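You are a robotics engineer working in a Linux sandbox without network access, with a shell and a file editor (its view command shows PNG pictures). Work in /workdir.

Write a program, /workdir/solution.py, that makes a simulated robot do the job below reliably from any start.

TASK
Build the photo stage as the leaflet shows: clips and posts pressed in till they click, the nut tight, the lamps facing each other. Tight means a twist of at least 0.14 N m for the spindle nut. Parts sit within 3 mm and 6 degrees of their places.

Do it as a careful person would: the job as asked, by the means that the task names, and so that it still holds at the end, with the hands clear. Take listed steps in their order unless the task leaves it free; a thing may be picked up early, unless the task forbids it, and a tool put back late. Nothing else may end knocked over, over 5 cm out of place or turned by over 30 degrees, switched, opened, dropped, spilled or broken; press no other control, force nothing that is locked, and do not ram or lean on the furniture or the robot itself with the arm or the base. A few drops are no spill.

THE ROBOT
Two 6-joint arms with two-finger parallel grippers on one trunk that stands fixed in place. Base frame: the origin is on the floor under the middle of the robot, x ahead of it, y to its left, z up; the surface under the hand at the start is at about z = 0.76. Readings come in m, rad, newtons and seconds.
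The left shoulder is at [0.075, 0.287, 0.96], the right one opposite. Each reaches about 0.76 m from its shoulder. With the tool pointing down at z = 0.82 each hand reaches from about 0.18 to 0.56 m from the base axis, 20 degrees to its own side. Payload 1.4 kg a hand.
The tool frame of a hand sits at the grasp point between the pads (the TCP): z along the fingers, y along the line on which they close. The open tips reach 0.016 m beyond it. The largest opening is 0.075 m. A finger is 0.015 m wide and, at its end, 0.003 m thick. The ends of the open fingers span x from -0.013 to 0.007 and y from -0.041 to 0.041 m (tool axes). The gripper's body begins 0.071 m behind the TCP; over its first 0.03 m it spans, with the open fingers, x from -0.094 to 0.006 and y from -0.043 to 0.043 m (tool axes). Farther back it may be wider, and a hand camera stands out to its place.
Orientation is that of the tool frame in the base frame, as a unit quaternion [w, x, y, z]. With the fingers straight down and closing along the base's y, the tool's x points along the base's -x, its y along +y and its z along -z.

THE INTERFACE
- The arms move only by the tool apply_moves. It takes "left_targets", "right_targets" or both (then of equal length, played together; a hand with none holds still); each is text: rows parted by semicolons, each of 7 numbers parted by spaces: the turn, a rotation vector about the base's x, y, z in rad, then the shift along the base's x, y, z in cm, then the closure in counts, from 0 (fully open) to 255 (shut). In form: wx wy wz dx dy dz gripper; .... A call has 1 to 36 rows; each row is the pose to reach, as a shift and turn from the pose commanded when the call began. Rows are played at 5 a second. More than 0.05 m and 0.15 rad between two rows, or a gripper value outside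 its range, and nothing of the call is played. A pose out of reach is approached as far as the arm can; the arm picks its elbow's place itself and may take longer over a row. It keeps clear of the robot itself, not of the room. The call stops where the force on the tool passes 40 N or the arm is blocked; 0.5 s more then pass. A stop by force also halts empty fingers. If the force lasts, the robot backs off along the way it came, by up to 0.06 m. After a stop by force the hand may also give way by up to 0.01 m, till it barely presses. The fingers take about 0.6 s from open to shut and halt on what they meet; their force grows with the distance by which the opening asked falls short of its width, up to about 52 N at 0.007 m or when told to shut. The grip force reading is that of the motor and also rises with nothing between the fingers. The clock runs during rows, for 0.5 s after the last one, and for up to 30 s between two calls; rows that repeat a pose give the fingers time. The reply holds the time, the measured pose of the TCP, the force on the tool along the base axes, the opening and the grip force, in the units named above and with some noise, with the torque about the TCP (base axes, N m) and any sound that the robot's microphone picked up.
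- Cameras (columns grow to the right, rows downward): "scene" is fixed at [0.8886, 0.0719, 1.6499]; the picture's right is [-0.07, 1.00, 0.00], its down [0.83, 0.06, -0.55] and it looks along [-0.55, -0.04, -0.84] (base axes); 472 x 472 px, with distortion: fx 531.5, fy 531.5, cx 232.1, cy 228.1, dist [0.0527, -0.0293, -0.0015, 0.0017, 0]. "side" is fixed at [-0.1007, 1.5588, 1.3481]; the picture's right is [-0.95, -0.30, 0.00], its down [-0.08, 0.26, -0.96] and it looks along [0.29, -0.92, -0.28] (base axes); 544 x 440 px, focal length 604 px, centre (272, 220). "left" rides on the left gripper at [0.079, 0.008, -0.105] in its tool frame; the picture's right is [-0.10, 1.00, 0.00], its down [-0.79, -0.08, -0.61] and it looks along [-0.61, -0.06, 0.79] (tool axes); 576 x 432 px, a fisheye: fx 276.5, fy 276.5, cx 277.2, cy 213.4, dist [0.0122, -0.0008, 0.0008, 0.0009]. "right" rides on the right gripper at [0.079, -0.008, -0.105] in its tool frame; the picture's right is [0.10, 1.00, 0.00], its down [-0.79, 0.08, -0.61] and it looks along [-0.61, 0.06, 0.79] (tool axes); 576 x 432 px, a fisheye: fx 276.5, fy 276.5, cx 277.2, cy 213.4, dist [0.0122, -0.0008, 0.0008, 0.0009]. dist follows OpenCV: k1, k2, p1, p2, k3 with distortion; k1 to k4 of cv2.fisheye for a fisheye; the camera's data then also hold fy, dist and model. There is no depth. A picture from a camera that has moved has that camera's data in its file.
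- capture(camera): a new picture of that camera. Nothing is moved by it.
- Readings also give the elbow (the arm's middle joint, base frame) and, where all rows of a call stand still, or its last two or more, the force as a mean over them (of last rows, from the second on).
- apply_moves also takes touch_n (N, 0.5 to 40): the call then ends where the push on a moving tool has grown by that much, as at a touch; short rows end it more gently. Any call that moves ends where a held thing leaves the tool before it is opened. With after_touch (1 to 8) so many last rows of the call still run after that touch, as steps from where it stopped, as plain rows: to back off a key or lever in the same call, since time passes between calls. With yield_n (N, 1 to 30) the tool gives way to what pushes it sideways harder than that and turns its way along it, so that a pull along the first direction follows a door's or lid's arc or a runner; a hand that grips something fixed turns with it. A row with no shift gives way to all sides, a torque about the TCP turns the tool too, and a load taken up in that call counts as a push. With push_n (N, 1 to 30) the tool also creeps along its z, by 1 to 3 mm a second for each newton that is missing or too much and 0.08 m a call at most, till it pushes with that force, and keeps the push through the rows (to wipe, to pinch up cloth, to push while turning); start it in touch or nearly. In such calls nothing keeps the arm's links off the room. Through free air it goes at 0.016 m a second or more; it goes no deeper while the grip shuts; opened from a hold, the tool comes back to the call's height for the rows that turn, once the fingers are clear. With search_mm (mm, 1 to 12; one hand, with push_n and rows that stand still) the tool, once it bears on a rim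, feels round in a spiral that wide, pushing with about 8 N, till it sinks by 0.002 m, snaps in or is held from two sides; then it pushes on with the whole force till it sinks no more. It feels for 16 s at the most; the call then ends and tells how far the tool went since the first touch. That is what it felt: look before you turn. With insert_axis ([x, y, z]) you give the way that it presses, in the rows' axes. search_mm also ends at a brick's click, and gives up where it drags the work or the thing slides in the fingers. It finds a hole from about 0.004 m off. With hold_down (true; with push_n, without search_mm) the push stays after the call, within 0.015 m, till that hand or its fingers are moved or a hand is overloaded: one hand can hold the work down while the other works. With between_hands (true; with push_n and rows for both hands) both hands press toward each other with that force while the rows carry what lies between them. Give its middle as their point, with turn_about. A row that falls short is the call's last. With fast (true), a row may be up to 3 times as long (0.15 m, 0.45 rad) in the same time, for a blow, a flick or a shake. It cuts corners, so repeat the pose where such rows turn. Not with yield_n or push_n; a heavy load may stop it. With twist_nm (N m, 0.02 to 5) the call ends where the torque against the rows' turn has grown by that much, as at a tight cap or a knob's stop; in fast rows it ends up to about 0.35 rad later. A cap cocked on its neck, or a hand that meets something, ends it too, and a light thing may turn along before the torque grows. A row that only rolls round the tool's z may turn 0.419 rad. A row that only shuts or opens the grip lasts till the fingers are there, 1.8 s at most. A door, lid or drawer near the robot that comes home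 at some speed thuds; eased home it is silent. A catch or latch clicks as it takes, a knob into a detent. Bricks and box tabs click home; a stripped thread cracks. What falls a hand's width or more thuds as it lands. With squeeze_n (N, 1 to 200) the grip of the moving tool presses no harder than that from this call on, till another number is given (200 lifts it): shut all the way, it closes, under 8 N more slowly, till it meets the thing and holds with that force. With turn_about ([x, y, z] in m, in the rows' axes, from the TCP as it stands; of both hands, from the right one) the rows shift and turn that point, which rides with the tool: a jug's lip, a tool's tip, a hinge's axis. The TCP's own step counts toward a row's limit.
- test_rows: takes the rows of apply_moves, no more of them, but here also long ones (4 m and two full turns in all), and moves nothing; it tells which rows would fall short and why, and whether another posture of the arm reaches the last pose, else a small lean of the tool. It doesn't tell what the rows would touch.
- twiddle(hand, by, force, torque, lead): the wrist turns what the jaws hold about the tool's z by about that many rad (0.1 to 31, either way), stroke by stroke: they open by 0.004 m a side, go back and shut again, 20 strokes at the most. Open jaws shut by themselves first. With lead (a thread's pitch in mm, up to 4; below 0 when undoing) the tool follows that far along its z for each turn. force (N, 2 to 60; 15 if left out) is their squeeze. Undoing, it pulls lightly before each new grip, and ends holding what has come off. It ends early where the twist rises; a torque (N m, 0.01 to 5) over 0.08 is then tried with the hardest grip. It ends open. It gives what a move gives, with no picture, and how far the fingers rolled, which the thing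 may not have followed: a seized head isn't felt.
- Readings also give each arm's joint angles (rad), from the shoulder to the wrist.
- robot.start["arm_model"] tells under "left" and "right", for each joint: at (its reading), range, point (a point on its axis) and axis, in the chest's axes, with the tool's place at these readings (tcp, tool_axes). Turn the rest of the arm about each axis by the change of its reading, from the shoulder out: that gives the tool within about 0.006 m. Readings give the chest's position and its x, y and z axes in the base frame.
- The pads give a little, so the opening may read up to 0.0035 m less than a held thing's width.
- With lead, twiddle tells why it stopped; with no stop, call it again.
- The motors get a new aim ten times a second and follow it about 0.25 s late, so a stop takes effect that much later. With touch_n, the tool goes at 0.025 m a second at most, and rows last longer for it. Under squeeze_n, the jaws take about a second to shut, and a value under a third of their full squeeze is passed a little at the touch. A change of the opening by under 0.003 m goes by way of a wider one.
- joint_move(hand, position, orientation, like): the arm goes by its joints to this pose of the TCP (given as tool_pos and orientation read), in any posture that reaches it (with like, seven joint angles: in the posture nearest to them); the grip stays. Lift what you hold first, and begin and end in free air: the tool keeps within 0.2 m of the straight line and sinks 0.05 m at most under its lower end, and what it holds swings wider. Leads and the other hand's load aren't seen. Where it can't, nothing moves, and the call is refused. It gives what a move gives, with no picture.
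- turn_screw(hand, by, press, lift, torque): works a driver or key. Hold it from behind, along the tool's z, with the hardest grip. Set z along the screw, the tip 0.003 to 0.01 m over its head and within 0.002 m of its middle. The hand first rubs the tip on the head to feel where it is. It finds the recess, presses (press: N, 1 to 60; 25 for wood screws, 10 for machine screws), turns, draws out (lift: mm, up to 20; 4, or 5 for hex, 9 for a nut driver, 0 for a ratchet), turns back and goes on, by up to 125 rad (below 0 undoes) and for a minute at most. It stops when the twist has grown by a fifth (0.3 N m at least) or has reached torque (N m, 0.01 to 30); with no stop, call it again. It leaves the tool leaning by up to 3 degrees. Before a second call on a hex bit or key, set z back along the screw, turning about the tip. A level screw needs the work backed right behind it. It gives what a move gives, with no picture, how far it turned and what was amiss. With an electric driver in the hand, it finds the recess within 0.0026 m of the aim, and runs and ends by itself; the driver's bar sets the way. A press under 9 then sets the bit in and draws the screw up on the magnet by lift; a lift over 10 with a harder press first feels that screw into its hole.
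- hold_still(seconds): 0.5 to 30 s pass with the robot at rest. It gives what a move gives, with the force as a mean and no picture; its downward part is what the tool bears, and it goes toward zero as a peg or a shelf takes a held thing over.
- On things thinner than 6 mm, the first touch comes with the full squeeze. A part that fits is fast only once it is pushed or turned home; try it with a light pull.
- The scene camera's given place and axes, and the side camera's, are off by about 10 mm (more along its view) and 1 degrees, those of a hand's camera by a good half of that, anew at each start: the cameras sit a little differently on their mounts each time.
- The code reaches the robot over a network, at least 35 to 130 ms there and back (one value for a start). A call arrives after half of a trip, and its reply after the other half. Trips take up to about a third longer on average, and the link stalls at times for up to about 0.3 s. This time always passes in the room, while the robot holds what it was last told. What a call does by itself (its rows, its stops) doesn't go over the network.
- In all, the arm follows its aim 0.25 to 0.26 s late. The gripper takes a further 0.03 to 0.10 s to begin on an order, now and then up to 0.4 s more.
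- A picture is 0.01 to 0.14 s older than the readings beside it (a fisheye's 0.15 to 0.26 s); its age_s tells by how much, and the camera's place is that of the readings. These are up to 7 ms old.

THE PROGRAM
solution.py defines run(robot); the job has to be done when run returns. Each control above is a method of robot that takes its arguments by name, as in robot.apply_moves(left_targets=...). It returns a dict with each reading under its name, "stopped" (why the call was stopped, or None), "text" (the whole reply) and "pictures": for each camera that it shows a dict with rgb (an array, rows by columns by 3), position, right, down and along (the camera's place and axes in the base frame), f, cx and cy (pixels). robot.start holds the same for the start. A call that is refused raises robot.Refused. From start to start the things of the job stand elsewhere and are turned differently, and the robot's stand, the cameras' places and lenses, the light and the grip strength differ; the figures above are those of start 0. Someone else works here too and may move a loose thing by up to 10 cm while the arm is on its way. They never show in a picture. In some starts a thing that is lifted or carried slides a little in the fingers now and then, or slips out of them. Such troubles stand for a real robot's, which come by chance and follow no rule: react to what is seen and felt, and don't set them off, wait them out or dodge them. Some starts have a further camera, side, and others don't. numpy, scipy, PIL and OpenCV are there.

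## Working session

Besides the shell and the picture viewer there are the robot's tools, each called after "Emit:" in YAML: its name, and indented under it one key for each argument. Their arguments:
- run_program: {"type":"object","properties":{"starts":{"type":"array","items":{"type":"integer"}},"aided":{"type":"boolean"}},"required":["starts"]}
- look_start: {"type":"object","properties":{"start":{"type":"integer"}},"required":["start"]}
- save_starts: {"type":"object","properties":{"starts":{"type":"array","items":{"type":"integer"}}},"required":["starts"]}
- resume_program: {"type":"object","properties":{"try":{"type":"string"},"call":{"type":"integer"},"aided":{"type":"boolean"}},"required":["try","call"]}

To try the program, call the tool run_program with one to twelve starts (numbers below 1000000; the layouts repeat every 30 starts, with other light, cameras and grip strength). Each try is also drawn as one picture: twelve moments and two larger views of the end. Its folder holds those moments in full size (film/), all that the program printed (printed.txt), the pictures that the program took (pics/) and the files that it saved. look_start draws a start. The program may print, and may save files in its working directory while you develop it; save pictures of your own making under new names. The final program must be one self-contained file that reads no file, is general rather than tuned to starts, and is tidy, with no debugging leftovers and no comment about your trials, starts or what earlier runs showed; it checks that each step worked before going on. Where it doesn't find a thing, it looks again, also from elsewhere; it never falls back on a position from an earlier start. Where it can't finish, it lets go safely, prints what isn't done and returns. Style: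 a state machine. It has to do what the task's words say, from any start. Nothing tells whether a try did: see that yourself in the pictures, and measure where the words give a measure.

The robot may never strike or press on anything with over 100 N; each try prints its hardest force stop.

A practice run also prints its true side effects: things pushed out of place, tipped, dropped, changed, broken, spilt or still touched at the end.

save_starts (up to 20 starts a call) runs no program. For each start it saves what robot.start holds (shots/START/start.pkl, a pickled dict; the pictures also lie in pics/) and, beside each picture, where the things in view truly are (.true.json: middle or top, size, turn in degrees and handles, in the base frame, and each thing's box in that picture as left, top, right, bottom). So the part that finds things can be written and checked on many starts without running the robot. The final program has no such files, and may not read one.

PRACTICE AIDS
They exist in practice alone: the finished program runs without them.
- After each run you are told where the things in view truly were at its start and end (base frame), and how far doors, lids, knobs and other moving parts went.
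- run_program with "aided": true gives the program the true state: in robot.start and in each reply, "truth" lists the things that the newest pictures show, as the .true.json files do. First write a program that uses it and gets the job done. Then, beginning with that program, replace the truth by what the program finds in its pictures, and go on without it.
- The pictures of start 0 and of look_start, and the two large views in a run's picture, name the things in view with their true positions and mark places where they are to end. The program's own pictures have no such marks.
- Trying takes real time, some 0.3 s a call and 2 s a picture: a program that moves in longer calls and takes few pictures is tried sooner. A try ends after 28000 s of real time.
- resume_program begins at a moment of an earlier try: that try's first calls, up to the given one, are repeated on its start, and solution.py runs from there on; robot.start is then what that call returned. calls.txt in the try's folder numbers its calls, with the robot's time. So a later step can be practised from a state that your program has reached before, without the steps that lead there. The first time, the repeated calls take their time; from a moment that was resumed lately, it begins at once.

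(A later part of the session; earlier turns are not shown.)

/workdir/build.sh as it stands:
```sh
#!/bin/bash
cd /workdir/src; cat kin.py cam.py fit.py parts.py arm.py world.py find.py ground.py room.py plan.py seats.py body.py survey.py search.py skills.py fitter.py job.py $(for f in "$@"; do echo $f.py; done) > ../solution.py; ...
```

```bash
cd /workdir && cat src/job.py src/rec.py
```

```text
# ---------------------------------------------------------------- the state machine

MOST_TROUBLES, MOST_MOVES = 8, 40


class Job(NutFitter):
    """Each state does one piece of the work and gives the next state; after a trouble the work goes on at "again"."""

    def __init__(self, robot):
        super().__init__(robot)
        self.steps = leaflet_steps()
        self.things = [self.world.add(step.name) for step in self.steps]
        self.step, self.plan, self.hand, self.again = None, None, None, self.calibrating
        self.uncalibrated, self.troubles = list(HANDS), 0
        self.unchecked = [step for step in self.steps if step.name in ('plinth', 'lamp', 'orange', 'blue', 'backdrop')]

    def run(self):
        state = self.starting
        while state:
            try:
                state = state()
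            except (Trouble, self.robot.Refused) as trouble:
                state = self.troubled(state, trouble)
        undone = [step.title for step in self.steps if not step.done]
        print('not done: ' + ', '.join(undone) if undone else 'the photo stage is built')

    def troubled(self, state, trouble):
        print('%s: %s' % (self.step.title if self.step else 'looking round', trouble))
        counter = self.step or self
        counter.troubles += 1
        if self.step and self.step.thing and self.step.thing.parent is None and counter.troubles % 2 == 0:
            self.step.thing.found = False
        if state == self.leaving:
            return None
        if state == self.giving_up:
            return self.leaving
        return self.giving_up if counter.troubles > MOST_TROUBLES else self.retreating

    def starting(self):
        for arm in self.arms.values():
            arm.anchor()
        for hand in HANDS:
            self.calibrate_mount(hand)
        return self.calibrating

    def calibrating(self):
        while self.uncalibrated:
            self.calibrate(self.uncalibrated[0])
            self.uncalibrated.pop(0)
        self.review()
        return self.surveying

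    def surveying(self):
        self.again = self.surveying
        views = [view for view, _ in self.shots]
        self.find_board(views)
        self.find_all(views, scatter=0.02 * self.troubles)
        if not all(thing.found for thing in self.things):
            self.find_all(views, leniency=0.9, scatter=0.06)
        self.shots = []
        return self.choosing

    def choosing(self):
        self.step = next((step for step in self.steps if not step.done), None)
        if self.step is None:
            return self.checking
        if self.step.thing and self.step.thing.parent is self.host(self.step):
            self.hand = None
            return self.verifying
        if self.step.thing is None:
            twins = [step for step in self.steps if step.name == self.step.name]
            things = [thing for thing in self.things if thing.name == self.step.name]
            if len(twins) > 1:
                things = min(things, things[::-1], key=lambda order: sum(map(self.bother, twins, order)))
            for step, thing in zip(twins, things):
                step.thing = thing
        return self.planning

    def bother(self, step, thing):
        """What it would cost to bring one of two like parts to a seat."""
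        planner = Planner(self.world, thing, self.board)
        found = thing.found and planner.direct(planner.starts(), self.goal(step), step)
        return found[0].cost + found[1].cost if found else 20

    def planning(self):
        step, thing, self.again = self.step, self.step.thing, self.planning
        step.moves += 1
        if step.moves > MOST_MOVES:
            return self.giving_up
        if not thing.found:
            return self.seeking
        held = thing.parent in HANDS
        self.plan = Planner(self.world, thing, self.board, step.troubles).plan(
            self.goal(step), step, self.present_grasp(thing) if held else None)
        if not held:
            return self.taking
        return {'seat': self.seating, 'board': self.setting_down, 'air': self.handing_over,
                'aside': self.setting_aside}[self.plan.way]

    def seeking(self):
        self.seek(self.step.thing, self.goal(self.step))
        far, _ = gap(self.world.pose(self.step.thing), self.goal(self.step))
        if far > 0.003 or self.step.fix == 'screw':
            return self.planning
        self.step.turned = nearest_turn(self.step.thing.kind, self.step.seat,
                                        inv(self.world.pose(self.host(self.step))) @ self.world.pose(self.step.thing))
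        self.world.put(self.step.thing, self.host(self.step), self.step.place, spread(0.8, 10, 0.3, 1.5))
        return self.pressing if self.step.fix == 'click' else self.verifying

    def taking(self):
        if self.grip(self.step.thing, self.plan.take):
            self.lift(self.plan.take.hand, LIFT)
        return self.planning

    def setting_down(self):
        self.put_down(self.step.thing, self.plan.then.pose)
        return self.planning

    def setting_aside(self):
        self.set_aside(self.step.thing)
        self.step.thing.found = False
        return self.planning

    def handing_over(self):
        self.hand_over(self.step.thing, self.plan.then)
        return self.planning

    def seating(self):
        step, self.hand = self.step, self.step.thing.parent
        step.turned = inv(self.world.pose(self.host(step))) @ self.plan.then.pose
        self.insert(step)
        self.again = {'screw': self.tightening, 'click': self.pressing, None: self.verifying}[step.fix]
        if step.fix == 'click' and self.arms[self.hand].clicked():
            self.again = self.finishing
        self.release(step)
        return self.again

    def tightening(self):
        step = self.step
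        self.hand = self.tighten(step)
        self.world.put(step.thing, self.base, step.seat, spread(0.5, 1, 0.3, 3))
        if self.examine(step, [self.look(self.hand)]) and self.height(step) > 0.004:
            raise Trouble('the nut binds before it is down')
        return self.finishing

    def pressing(self):
        step, self.again = self.step, self.pressing
        if self.press_top(step):
            return self.finishing
        if step.troubles == 0:
            raise Trouble('no click was heard')
        return self.verifying

    def verifying(self):
        step, self.again = self.step, self.verifying
        thing, hands = step.thing, [self.hand] if self.hand else []
        if not self.examine(step, map(self.look, hands)) or self.fault(step):
            self.world.loosen(thing, spread(0.5, 1, 0.2, 1))
            place = self.world.pose(thing)[:3, 3]
            if not self.examine(step, self.survey(place + self.chance.uniform(-0.07, 0.07, (2, 3)) * [1, 1, 0])):
                self.again = self.planning
                raise self.lost(thing, 'is not in its seat')
        return {None: self.finishing, 'turn': self.turning, 'place': self.planning}[self.fault(step)]

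    def turning(self):
        self.step.moves += 1
        if self.step.moves > MOST_MOVES:
            return self.giving_up
        self.turn_straight(self.step)
        return self.verifying

    def finishing(self):
        """Notes a part as seated; only a lamp's turn and the backdrop's place stay as they were seen."""
        step = self.step
        if step.name not in ('lamp', 'backdrop'):
            self.world.put(step.thing, self.host(step), step.place, spread(0.4, 0.5, 0.2, 0.3))
        step.done = True
        if step.host and step.host.name == 'lamp' and self.fault(step.host):
            step.host.done, self.step = False, step.host
            return self.turning
        return self.choosing

    def checking(self):
        """A last look at the parts that sit loosely; one that is amiss is done again."""
        self.again = self.checking
        views = self.survey(apply(self.base.T, [(-0.06, 0.08, 0), (-0.06, -0.08, 0)])) if self.unchecked else []
        for step in list(self.unchecked):
            self.unchecked.remove(step)
            self.world.loosen(step.thing, spread(0.3, 1.0 * (step.name == 'lamp'), 0.2, 0.5))
            step.done = self.examine(step, views) and not self.fault(step)
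        return self.leaving if all(step.done for step in self.steps) else self.choosing

    def retreating(self):
        """Takes the hands off what they may touch."""
        for hand, arm in self.arms.items():
            if arm.grip and not self.load(hand):
                arm.open_to(min(OPENING, arm.width + 0.012))
            if self.world.tool(hand)[2, 3] < 0.92 and Room(self.world, hand).clearance(arm.q, arm.width) < 0.025:
                self.lift(hand, LIFT)
        return self.again

    def giving_up(self):
        for hand in HANDS:
            if self.load(hand):
                self.set_aside(self.load(hand))
        self.retreating()
        return self.leaving

    def leaving(self):
        for hand in HANDS:
            self.park(hand)
        return None


def run(robot):
    Job(robot).run()


# ---- dev only
import pickle,time,traceback,io,zlib,base64
class Rec:
    def __init__(s,robot):
        s.r=robot; s.start=robot.start; s.Refused=robot.Refused; s.log=[]; s.n=0; s.t0=time.time(); s.t=0; s.out=open('trace.txt','w')
    def __getattr__(s,name):
        f=getattr(s.r,name)
        def call(**kw):
            try: r=f(**kw)
            except s.Refused as e:
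                s.say('REFUSED',name,e); raise
            s.n+=1; s.t=r.get('time',s.t)
            k={a:b for a,b in r.items() if a not in('pictures','text') and (a!='truth' or name=='capture')}
            k['pictures']={c:{a:b for a,b in p.items() if a!='rgb'} for c,p in r.get('pictures',{}).items()}
            s.log.append(dict(n=s.n,name=name,kw=kw,reply=k))
            if r.get('stopped') or any('reach' in a for a in r): s.say('STOP',r.get('stopped'),[a for a in r if 'reach' in a])
            if r.get('heard'): s.say('HEARD',r['heard'])
            return r
        return call
    def say(s,*a):
        print(s.n,'%.0f'%s.t,*a,file=s.out); s.out.flush()
    def note(s,**kw): s.log.append(dict(n=s.n,name='note',**kw))
    def save(s): pickle.dump(s.log,open('log.pkl','wb'))
REC=[None]; DEPTH=[0]
def say(*a): REC[0].say('  '*DEPTH[0]+' '.join(map(str,a)))
def fmt(x):
    if isinstance(x,Step): return x.title
    if isinstance(x,Thing): return x.name
    if isinstance(x,Option): return 'Opt(%s %.2f w%.0f z%s%s at %s)'%(x.hand,x.cost,x.grasp.width*1000,fmt((x.pose@x.grasp.T)[:3,2]),' rough'*x.grasp.rough,fmt(x.pose[:3,3]))
    if isinstance(x,Plan): return 'Plan(%s, %s, %s)'%(fmt(x.take),x.way,fmt(x.then))
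    if isinstance(x,View): return 'view#%s'%getattr(x,'n','')
    if isinstance(x,np.ndarray): return np.array2string(x[:3,3] if x.shape==(4,4) else x,precision=4,suppress_small=True,threshold=8,max_line_width=200)
    if isinstance(x,(float,np.floating)): return '%.4g'%x
    if isinstance(x,(tuple,list)): return '('+','.join(map(fmt,x[:6]))+')'
    if isinstance(x,(Grasp,Guess,map)): return type(x).__name__
    return str(x)
def trace(cls,name,after=None):
    f=getattr(cls,name)
    def g(self,*a,**k):
        DEPTH[0]+=1; n0=REC[0].n
        try: r=f(self,*a,**k)
        except Exception as e:
            DEPTH[0]-=1; say('[%d]'%n0,name,fmt(a),'RAISED',repr(e)); raise
        DEPTH[0]-=1; say('[%d]'%n0,name,fmt(a),'->',fmt(r),after(self,*a) if after else ''); return r
    setattr(cls,name,g)
def where(self,*a):
    st=self.step
    if st is None or st.thing is None or not st.thing.found: return ''
    e=offset(self.world.pose(st.thing),nearest_turn(st.thing.kind,self.goal(st),self.world.pose(st.thing)))
    return '| off deg %s mm %s'%(np.degrees(e[:3]).round(1),(e[3:]*1000).round(1))
def held(self,hand,*a):
    return where(self)+' strain %s'%(self.arms[hand].strain*STIFFNESS).round(2)
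_send=Arm.send
def send(self,aims,grip=None,**o):
    q0=self.q; r=_send(self,aims,grip,**o)
    self.robot.note(kind='send',hand=self.hand,q0=q0,q=self.q,aim=self.aim,rows=len(aims),width=self.width,f=self.reply[self.hand+'_wrist_force'],t=self.reply[self.hand+'_ft_torque'])
    return r
Arm.send=send
_look=Body.look
def look(self,hand):
    v=_look(self,hand); w=self.world; v.n=self.robot.n; self.robot.pics=getattr(self.robot,'pics',0)+1 if 'pics' in self.robot.__dict__ else 1
    say('look',hand,'pic',self.robot.pics)
    self.robot.note(kind='look',hand=hand,tag=None,cam=w.camera(hand),tools={h:w.tool(h) for h in HANDS},
          arms={h:{k:x for k,x in a.__dict__.items() if k not in('robot','reply','mate')} for h,a in self.arms.items()},errors=copy.deepcopy(w.errors),
          things=[(t.name,t.found,t.parent if not isinstance(t.parent,Thing) else w.things.index(t.parent),t.T.copy(),w.pose(t)) for t in w.things])
    return v
Body.look=look
_match=World.match
def match(self,view,thing,start=None,search=True,move=None):
    m=_match(self,view,thing,start,search,move); e=offset(m.T,self.pose(thing))
    say('  match',thing.name,'loose'*(move is not None),'q %.2f n %d s %.2f'%(m.quality,m.count,m.score),np.degrees(e[:3]).round(1),(e[3:]*1000).round(1))
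    REC[0].note(kind='match',view=getattr(view,'n',0),thing=thing.name,index=self.things.index(thing),T=m.T,T0=self.pose(thing),cam=self.camera(view.hand),score=m.score,quality=m.quality,loose=move is not None)
    return m
World.match=match
_settle=Finder.settle
def settle(self,thing,guess):
    _settle(self,thing,guess); say('found',thing.name,'%.2f'%guess.score,fmt(apply(thing.T,thing.kind.middle)),'z',fmt(thing.T[:3,2]),'x',fmt(thing.T[:3,0]))
Finder.settle=settle
for n in ('grip','put_down','hand_over','set_aside','watch','check_mount','mistaken','press_top','examine','fault','find_all','seek','tighten','stroke','find_board','calibrate','turn_straight','back_off','centre','bother','park'):
    trace(World if n=='check_mount' else Job,n)
for n in ('enter','slide_home','start_thread','aim_at','sight','insert'): trace(Job,n,where)
for n in ('dip','push','reach','touch_down'): trace(Job,n,held)
trace(Job,'close_on',lambda s,t,h,g:'width %.1f of %.1f'%(s.arms[h].width*1000,g.width*1000))
trace(Job,'best_stroke'); trace(Planner,'plan')
class Freezer(pickle.Pickler):
    def persistent_id(s,o):
        if o is REC[0]: return ('robot',)
        if isinstance(o,type) and globals().get(o.__name__) is o: return ('class',o.__name__)
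        for n,k in KINDS.items():
            if o is k: return ('kind',n)
            if o is k.solids: return ('solids',n)
        if isinstance(o,dict) and 'pictures' in o: return ('reply',)
        if isinstance(o,View): return ('none',)
class Thawer(pickle.Unpickler):
    def persistent_load(s,p):
        return {'robot':lambda:REC[0],'class':lambda:globals()[p[1]],'kind':lambda:KINDS[p[1]],'solids':lambda:KINDS[p[1]].solids,'reply':lambda:REC[0].start,'none':lambda:None}[p[0]]()
def freeze(x):
    b=io.BytesIO(); Freezer(b).dump(x); return zlib.compress(b.getvalue(),1)
def thaw(b): return Thawer(io.BytesIO(zlib.decompress(b))).load()
RESUME=None; STOP_AFTER=None; SKIP=(); LIMIT=3500
def skipping(job):
    for hand in HANDS:
        if job.load(hand): job.set_aside(job.load(hand))
    job.retreating()
    bad=[job.step]
    for s in job.steps:
        if s.host in bad or any(m in bad for m in s.marks) or s.name=='plinth' and any(b.name=='nut' for b in bad) or s.name=='platter' and any(b.name=='ring' for b in bad): bad.append(s)
    for s in bad: s.done=True; s.skipped=True; print('SKIPPED',s.title)
    return job.choosing
def run(robot):
    rec=REC[0]=Rec(robot)
    if RESUME: job,state=thaw(base64.b64decode(RESUME)); state=getattr(job,state); [a.read(robot.start) for a in job.arms.values()]
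    else: job=Job(rec); state=job.starting
    for s in job.steps:
        if s.title in SKIP: s.done=s.skipped=True
    try:
        while state:
            name=state.__name__
            if name=='giving_up' and job.step and not getattr(job.step,'skipped',0) and rec.t<LIMIT: state=functools.partial(skipping,job); name='skipping'
            if name=='checking' and any(getattr(s,'skipped',0) for s in job.steps): state,name=job.leaving,'leaving'
            if rec.t>LIMIT and name in('planning','verifying'): print('TIME'); state,name=job.giving_up,'giving_up'
            say('==',name,fmt(job.step),'wall %.0f cpu %.0f'%(time.time()-rec.t0,time.process_time()))
            if not job.shots and name not in('starting','skipping'): rec.note(kind='state',state=name,step=fmt(job.step),job=freeze((job,name)))
            if name=='finishing':
                print('%s %.0f;'%(job.step.title,rec.t),end=' '); rec.save()
                if job.step.title==STOP_AFTER: break
            try: state=state()
            except (Trouble,rec.Refused) as trouble:
                say('TROUBLE',trouble); state=job.troubled(state,trouble)
    except Exception:
        print(traceback.format_exc()[-900:]); say(traceback.format_exc())
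    print('undone',[s.title for s in job.steps if not s.done or getattr(s,'skipped',0)],'calls',rec.n,'t',round(rec.t),'wall',round(time.time()-rec.t0))
    rec.save()
```

```bash
cd /workdir && ./build.sh rec && (timeout 560 python fake.py 3 > /tmp/fake3.out 2>&1 &) ; (timeout 560 python fake.py 22 > /tmp/fake22.out 2>&1 &) ; cat src/arm.py src/body.py
```

```text
# ---------------------------------------------------------------- driving a soft arm
# A joint moves only once its aim leads it by its friction, which grows with its load.
# Tables of friction hold the lead (rad) for turning ahead, then for turning back.

FRICTION = np.array([[7, 6, 6, 19, 16, 15.5], [7.3, 9, 8, 18, 16.5, 15.5]]) / 1000
FRICTION_PER_NM = np.array([[0, 1.9, 1.9, 3, 0, 0], [0, 2.7, 2.7, 8, 0, 0]]) / 1000
STIFFNESS = np.array([80.0, 80.0, 80.0, 10.0, 10.0, 10.0])
EASY = np.array([0.7, 0.0, 0.0, 0.6, 0.7, 0.7])
OPENING, EMPTY = 0.075, 0.0005


class Trouble(Exception):
    """A step that did not work out."""


class Arm:
    """Sends joint aims as rows, and leads each joint by as much as its friction holds it back."""

    def __init__(self, robot, hand):
        self.robot, self.hand = robot, hand
        self.friction = FRICTION.copy()
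        self.grip, self.aim, self.heard, self.mate = 0, None, [], None
        self.read(robot.start, True)

    def band(self, q):
        return self.friction + FRICTION_PER_NM * np.abs(weight_torque(self.hand, q))

    def read(self, reply, stopped=False):
        """Takes in the readings; a stop sets the commanded pose to about where the hand is."""
        hand = self.hand
        q = joints_of(hand, reply[hand + '_joint angles'])
        weights = np.r_[[0.4] * 3, [4.0] * 3][:, None]
        J = jacobian(hand, q) * weights
        miss = offset(read_pose(reply, hand), forward(hand, q)) * weights[:, 0]
        self.q = q + np.linalg.solve(J.T @ J + np.eye(6), J.T @ miss)
        if stopped:
            self.aim = self.q
        self.width = reply[hand + '_width']
        self.reply = reply
        lag, (ahead, back) = self.aim - self.q, self.band(self.q)
        self.play = np.clip(lag / np.array([0.005, 0.025, 0.02, 0.02, 0.012, 0.012]), -1, 1)
        self.strain = lag - np.clip(lag, -1.2 * back, 1.2 * ahead)
        self.load = weight_torque(hand, self.q) - STIFFNESS * self.strain

    def anchor(self):
        """Makes the commanded pose known by asking for the present one."""
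        T = forward(self.hand, self.q)
        x, y, z, w = Rotation.from_matrix(T[:3, :3]).as_quat()
        try:
            reply = self.robot.joint_move(hand=self.hand, position=T[:3, 3].tolist(), orientation=[w, x, y, z])
        except self.robot.Refused:
            return
        self.aim = self.q
        self.take_in(reply, bool(reply['stopped']))

    def take_in(self, reply, stopped):
        self.heard += [reply['heard']] if reply.get('heard') else []
        self.read(reply, stopped)
        self.mate.read(reply, stopped)

    def send(self, aims, grip=None, **options):
        """Plays joint aims, one a row; tells whether they ran to their end."""
        self.grip = self.grip if grip is None else grip
        steps, last = [], self.aim
        for aim in aims:
            aim = np.clip(aim, Q_LOW, Q_HIGH)
            aim[2] = max(aim[2], FORE_RISE + 0.1)
            far, turn = gap(forward(self.hand, last), forward(self.hand, aim))
            n = int(max(far / 0.04, turn / 0.13)) + 1
            steps += [last + (aim - last) * (i + 1) / n for i in range(n)]
            last = aim
        for i in range(0, len(steps), 36):
            start = forward(self.hand, self.aim)
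            rows = [offset(forward(self.hand, q), start) * [1, 1, 1, 100, 100, 100] for q in steps[i:i + 36]]
            text = ';'.join(' '.join('%.6f' % v for v in row) + ' %d' % self.grip for row in rows)
            reply = self.robot.apply_moves(**{self.hand + '_targets': text}, **options)
            self.aim = steps[i:i + 36][-1]
            self.take_in(reply, bool(reply['stopped']))
            if reply['stopped'] or any('out of reach' in key for key in reply):
                self.anchor()
                self.mate.anchor()
                return False
        return True

    def lead(self, goals):
        """The aims that bring the joints through these angles."""
        at, aim, aims = self.q, self.aim - self.strain, []
        for goal in goals:
            moves, (ahead, back) = np.abs(goal - at) > 0.0006, self.band(goal)
            aim = np.where(moves, goal + np.where(goal > at, ahead, -back), aim)
            at = np.where(moves, goal, at)
            aims.append(aim)
        return aims

    def note_friction(self, side, joints, gain):
        """Learns from the lag at which joints have come to rest."""
        lag = (self.aim - self.q) * (1 - 2 * side)
        self.friction[side] += gain * joints * np.clip(lag - self.band(self.q)[side], -0.008, 0.008)
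        self.friction = np.clip(self.friction, FRICTION - [0.004, *[0.008] * 5], FRICTION + 0.008)

    def follow(self, goals, grip=None):
        """Goes through joint angles in free air."""
        way, aims = goals[-1] - ([self.q] + goals)[max(0, len(goals) - 5)], self.lead(goals)
        if not self.send(aims + aims[-1:], grip):
            return False
        for side in (0, 1):
            self.note_friction(side, way * (1 - 2 * side) > 0.012, 0.15)
        return True

    def easy_aim(self, q):
        """The aim at which the joints rest at q well within their friction, their play always to the same side."""
        ahead, back = self.band(q)
        return q + (ahead - back) / 2 + EASY * (ahead + back) / 2

    def ease(self):
        """Takes all strain off the joints."""
        n = 2 + int(np.abs(self.strain).max() / 0.04)
        goal = self.easy_aim(self.q)
        return self.send([self.aim + (goal - self.aim) * (i + 1) / n for i in range(n)])

    def swing(self, goal, joints):
        """Brings some joints to their goals with a short run-up, always from the same side; the others rest."""
        goal = np.where(joints, goal, self.q)
        (ahead, back), rest = self.band(goal), self.easy_aim(goal)
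        run = np.array([0.006, 0.008, 0.008, 0.012, 0.012, 0.012])
        start = np.minimum(goal - run, self.q)
        first = np.where(start < self.q, start - back, self.aim)
        aims = [first, first] + [goal + ahead - (goal - start) * s for s in (0.8, 0.35, 0.08, 0, 0)]
        if not self.send([np.where(joints, aim, rest) for aim in aims]):
            return False
        self.note_friction(0, joints, 0.25)
        return self.send([self.easy_aim(self.q)])

    def dip(self, angle, pace):
        """Turns the shoulder's pitch alone, which takes the hand down (or up) on an arc."""
        ahead, back = self.band(self.q)[:, 1]
        n = int(abs(angle) / pace) + 2
        aims = np.tile(self.aim, (n + 2, 1))
        aims[:, 1] = self.q[1] + (ahead if angle > 0 else -back) + angle * np.minimum(np.arange(n + 2) / n, 1)
        return self.send(list(aims))

    def rest(self, rows=2):
        return self.send([self.aim] * rows)

    def open_to(self, width):
        self.send([self.aim] * 2, counts(width))
        for _ in range(2):
            if self.width < width - 0.004:
                self.rest()

    def shut(self, force):
        self.send([self.aim] * 6, 255, squeeze_n=force)
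        for _ in range(3):
            width = self.width
            self.rest(1)
            if abs(self.width - width) < 0.0005:
                break

    def clicked(self):
        return any(word in sound for sound in self.heard for word in ('snap', 'click'))


def counts(width):
    return int(round(255 * np.clip(1 - width / OPENING, 0, 1)))


# ---------------------------------------------------------------- moving and looking

class Lost(Trouble):
    """A part is not where it was thought to be."""


def park_pose(hand):
    return tool_pose([0.28, 0.47 * SIDE[hand], 1.05], 0.6 * SIDE[hand], 0.4)


class Body:
    """The robot with what it knows: free moves, exact moves and pictures."""

    def __init__(self, robot):
        self.robot = robot
        self.arms = {hand: Arm(robot, hand) for hand in HANDS}
        for hand in HANDS:
            self.arms[hand].mate = self.arms[OTHER[hand]]
        self.world = World(self.arms)
        self.chance = np.random.default_rng(0)

    def load(self, hand):
        return next((t for t in self.world.things if t.found and t.parent == hand), None)

    def lost(self, thing, how):
        """Forgets a thing but for where it was last, and gives the trouble to raise."""
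        self.world.put(thing, None, self.world.pose(thing), spread(30, 30, 50, 50))
        thing.found = False
        return Lost('the %s %s' % (thing.name, how))

    def check_hold(self, hand):
        if self.load(hand) and self.arms[hand].width < EMPTY:
            raise self.lost(self.load(hand), 'has left the %s hand' % hand)

    def joints_for(self, hand, T):
        q = self.world.joints_for(hand, T)
        if leeway(q) < -0.04:
            raise Trouble('out of reach of the %s hand' % hand)
        return q

    def travel(self, hand, q, width=None, but=(), polite=True):
        """Goes to joint angles by a free way, opening to a width; politely, the other hand first makes room."""
        arm, grip = self.arms[hand], None if width is None else counts(width)
        width = max(arm.width, width or 0)
        if polite:
            self.make_room(hand, [q])
        for _ in range(3):
            way = Room(self.world, hand, but).route(arm.q, q, width)
            if way is None and polite:
                self.park(OTHER[hand])
                way = Room(self.world, hand, but).route(arm.q, q, width)
            if way is None:
                raise Trouble('no free way for the %s hand' % hand)
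            goals = []
            for a, b in zip(way, way[1:]):
                n = int(np.abs((b - a) * [0.5, 0.5, 0.45, 0.25, 0.2, 0.2]).max() / 0.026) + 2
                goals += [a + (b - a) * (0.5 - 0.5 * np.cos(np.pi * (i + 1) / n)) for i in range(n)]
            done = arm.follow(goals, grip)
            self.world.age()
            self.check_hold(hand)
            if done and np.abs(arm.strain).max() < 0.02:
                return
            if done:
                arm.anchor()
            else:
                self.back_off(hand)
        if gap(forward(hand, arm.q), forward(hand, q))[0] > 0.025:
            raise Trouble('the %s hand was stopped on its way' % hand)

    def back_off(self, hand):
        """Takes a short step to where there is most room."""
        arm, room = self.arms[hand], Room(self.world, hand)
        steps = [q for q in arm.q + 0.07 * (self.chance.normal(0, 1, (80, 6)) + 0.5 * RAISE) if leeway(q) > 0]
        margin = min(room.clearance(arm.q, arm.width), 0.01) - 0.001
        for q in sorted(steps, key=lambda q: -room.clearance(q, arm.width, far=0.1))[:5]:
            if room.passable(arm.q, q, arm.width, margin):
                arm.follow(list(np.linspace(arm.q, q, 5)[1:]))
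                break

    def travel_to(self, hand, T, width=None, but=(), polite=True):
        self.travel(hand, self.joints_for(hand, T), width, but, polite)

    def park(self, hand):
        if gap(self.world.tool(hand), park_pose(hand))[0] > 0.05:
            self.travel_to(hand, park_pose(hand), polite=False)

    def make_room(self, hand, postures):
        """Parks the other hand if it is near any of these postures."""
        room = Room(self.world, hand)
        if any(arms_gap(room.balls(hand, q, self.world.rough_tool(hand, q), OPENING, room.load), room.other) < 0.035
               for q in postures):
            self.park(OTHER[hand])

    def glide(self, hand, T, step=0.012):
        """Moves a tool along a straight line."""
        start = self.world.tool(hand)
        far, turn = gap(start, T)
        n = int(max(far / step, turn / 0.06)) + 2
        done = self.arms[hand].follow([self.joints_for(hand, between(start, T, 0.5 - 0.5 * np.cos(np.pi * (i + 1) / n)))
                                       for i in range(n)])
        self.world.age()
        self.check_hold(hand)
        return done

    def reach(self, hand, T, within=0.0018):
        """Glides to a pose, and aims beyond it by a miss that keeps coming back; gives the miss that is left."""
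        beyond = miss = np.zeros(3)
        for _ in range(5):
            self.glide(hand, shifted(T, beyond), 0.008)
            last, miss = miss, self.miss(hand, T, (0, 0, 0.008))[3:]
            if np.linalg.norm(miss) < within or np.abs(self.arms[hand].strain * STIFFNESS).max() > 2.0:
                break
            if unit(last) @ unit(miss) > 0.6:
                beyond = np.clip(beyond + 0.8 * miss, -0.006, 0.006)
        return np.linalg.norm(miss)

    def touch_down(self, hand, T):
        """Lowers a hand to T, where it or its load is to meet what lies under it."""
        for beyond in (0.002, 0.005):
            self.glide(hand, shifted(T, -beyond * UP), 0.006)
            if self.miss(hand, T, (0, 0, 0.012))[5] > -0.0008:
                break

    def lift(self, hand, height):
        """Raises a tool straight up, by less where the arm is too short."""
        T = self.world.tool(hand)
        for h in np.arange(height, 0.004, -0.005):
            if leeway(self.world.joints_for(hand, shifted(T, h * UP))) > -0.02:
                return self.glide(hand, shifted(T, h * UP), 0.009)
        return self.dip(hand, -height)

    def miss(self, hand, T, point):
        """The nudge that would take a tool to the pose T, about a point that rides with it."""
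        return offset(T @ pose(None, point), self.world.tool(hand) @ pose(None, point))

    def slopes(self, hand, point, q=None):
        q = (self.arms[hand].q if q is None else q) + self.world.errors[hand][OFFSETS]
        return jacobian(hand, q, apply(forward(hand, q), point))

    def foresee(self, hand, T, point):
        """The miss and the slopes that there will be once the shoulder has dipped a point to its height in T."""
        world, q = self.world, self.arms[hand].q.copy()
        start = inv(world.rough_tool(hand, q)) @ world.tool(hand) @ pose(None, point)
        for _ in range(3):
            e, J = offset(T @ pose(None, point), world.rough_tool(hand, q) @ start), self.slopes(hand, point, q)
            q[1] += e[5] / J[5, 1]
        return e, J

    def line_up(self, hand, T, point, within, turn_matters=True):
        """Sets the other joints so that a dip of the shoulder brings the tool to T; gives the miss that is left."""
        arm = self.arms[hand]
        weights = 1 / np.array([0.025, 0.025, 0.012 if turn_matters else 0.2, within, within, within])
        arm.ease()
        for attempt in range(10):
            e, J = self.foresee(hand, T, point)
            if np.linalg.norm(e * weights) < 1.1 + 0.08 * attempt or attempt == 9:
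                break
            choices = []
            for joints in itertools.product((0, 1), (1,), (0, 1), (0, 1), (0, 1), (0, 1)):
                k, dq = np.flatnonzero(joints), np.zeros(6)
                dq[k] = np.linalg.lstsq((J * weights[:, None])[:, k], e * weights, rcond=None)[0]
                cost = np.linalg.norm((J @ dq - e) * weights) + np.dot(joints, [0.7, 0, 1.0, 0.25, 0.15, 0.1])
                choices += [(cost, dq, np.array(joints, bool) & (np.arange(6) != 1))] if len(k) > 1 else []
            _, dq, joints = min(choices, key=lambda choice: choice[0])
            sinks = -(J[5] * joints) @ dq
            if sinks > 0.002 and -self.miss(hand, T, point)[5] - sinks < 0.009:
                arm.dip(sinks / J[5, 1], 0.01)
            arm.swing(arm.q + dq, joints)
            self.check_hold(hand)
        self.world.age()
        return np.linalg.norm(e[3:])

    def dip(self, hand, depth, point=(0, 0, 0)):
        """Lowers a point on the shoulder's arc (or raises it, for a depth below zero)."""
        lever = -self.slopes(hand, point)[5, 1]
        done = self.arms[hand].dip(depth / lever, 0.003 / lever)
        self.check_hold(hand)
        return done

    def push(self, hand, point, force, travel=0.0, wiggle=0.0, rows=5):
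        """Presses a point down with a force and along some way, while the wrist may wiggle it."""
        arm, J, T = self.arms[hand], self.slopes(hand, point), self.world.tool(hand)
        ends = [self.world.joints_for(hand, shifted(T, -d * UP)) for d in (0, max(travel, 0.001))]
        way = np.zeros(6) if ends[0] is None or ends[1] is None else (ends[1] - ends[0]) / max(travel, 0.001)
        ahead, back = arm.band(arm.q)
        goal = arm.q + np.where(way > 0, ahead, -back) * np.minimum(np.abs(way), 1) - J[5] * force / STIFFNESS
        aims = []
        for i in range(1, rows + 1):
            phase, fade = i * np.pi / 3, min(1, i / 2, (rows - i) / 3)
            shake = wiggle * fade * np.array([0, 0, 0, 0.02 * np.cos(phase), 0.016 * np.sin(phase), 0.016 * np.cos(phase / 2)])
            aims.append(arm.aim + (goal - arm.aim) * min(1, i / 3) + way * travel * min(1, i / (rows - 1)) + shake)
        done = arm.send(aims)
        self.check_hold(hand)
        return done

    def look(self, hand):
        """A picture from a hand at rest, with where its camera and both hands were."""
        arm = self.arms[hand]
        for _ in range(4):
            before = arm.q
            arm.rest(1)
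            if np.abs(arm.q - before).max() < 0.0025:
                break
        self.world.age()
        self.check_hold(hand)
        view = View(self.robot.capture(camera=hand)['pictures'][hand])
        view.hand = hand
        self.place(view)
        return view

    def place(self, view):
        view.cam, view.hands = self.world.camera(view.hand), self.world.bodies()[:2]
        view.free = uncovered(view)
```

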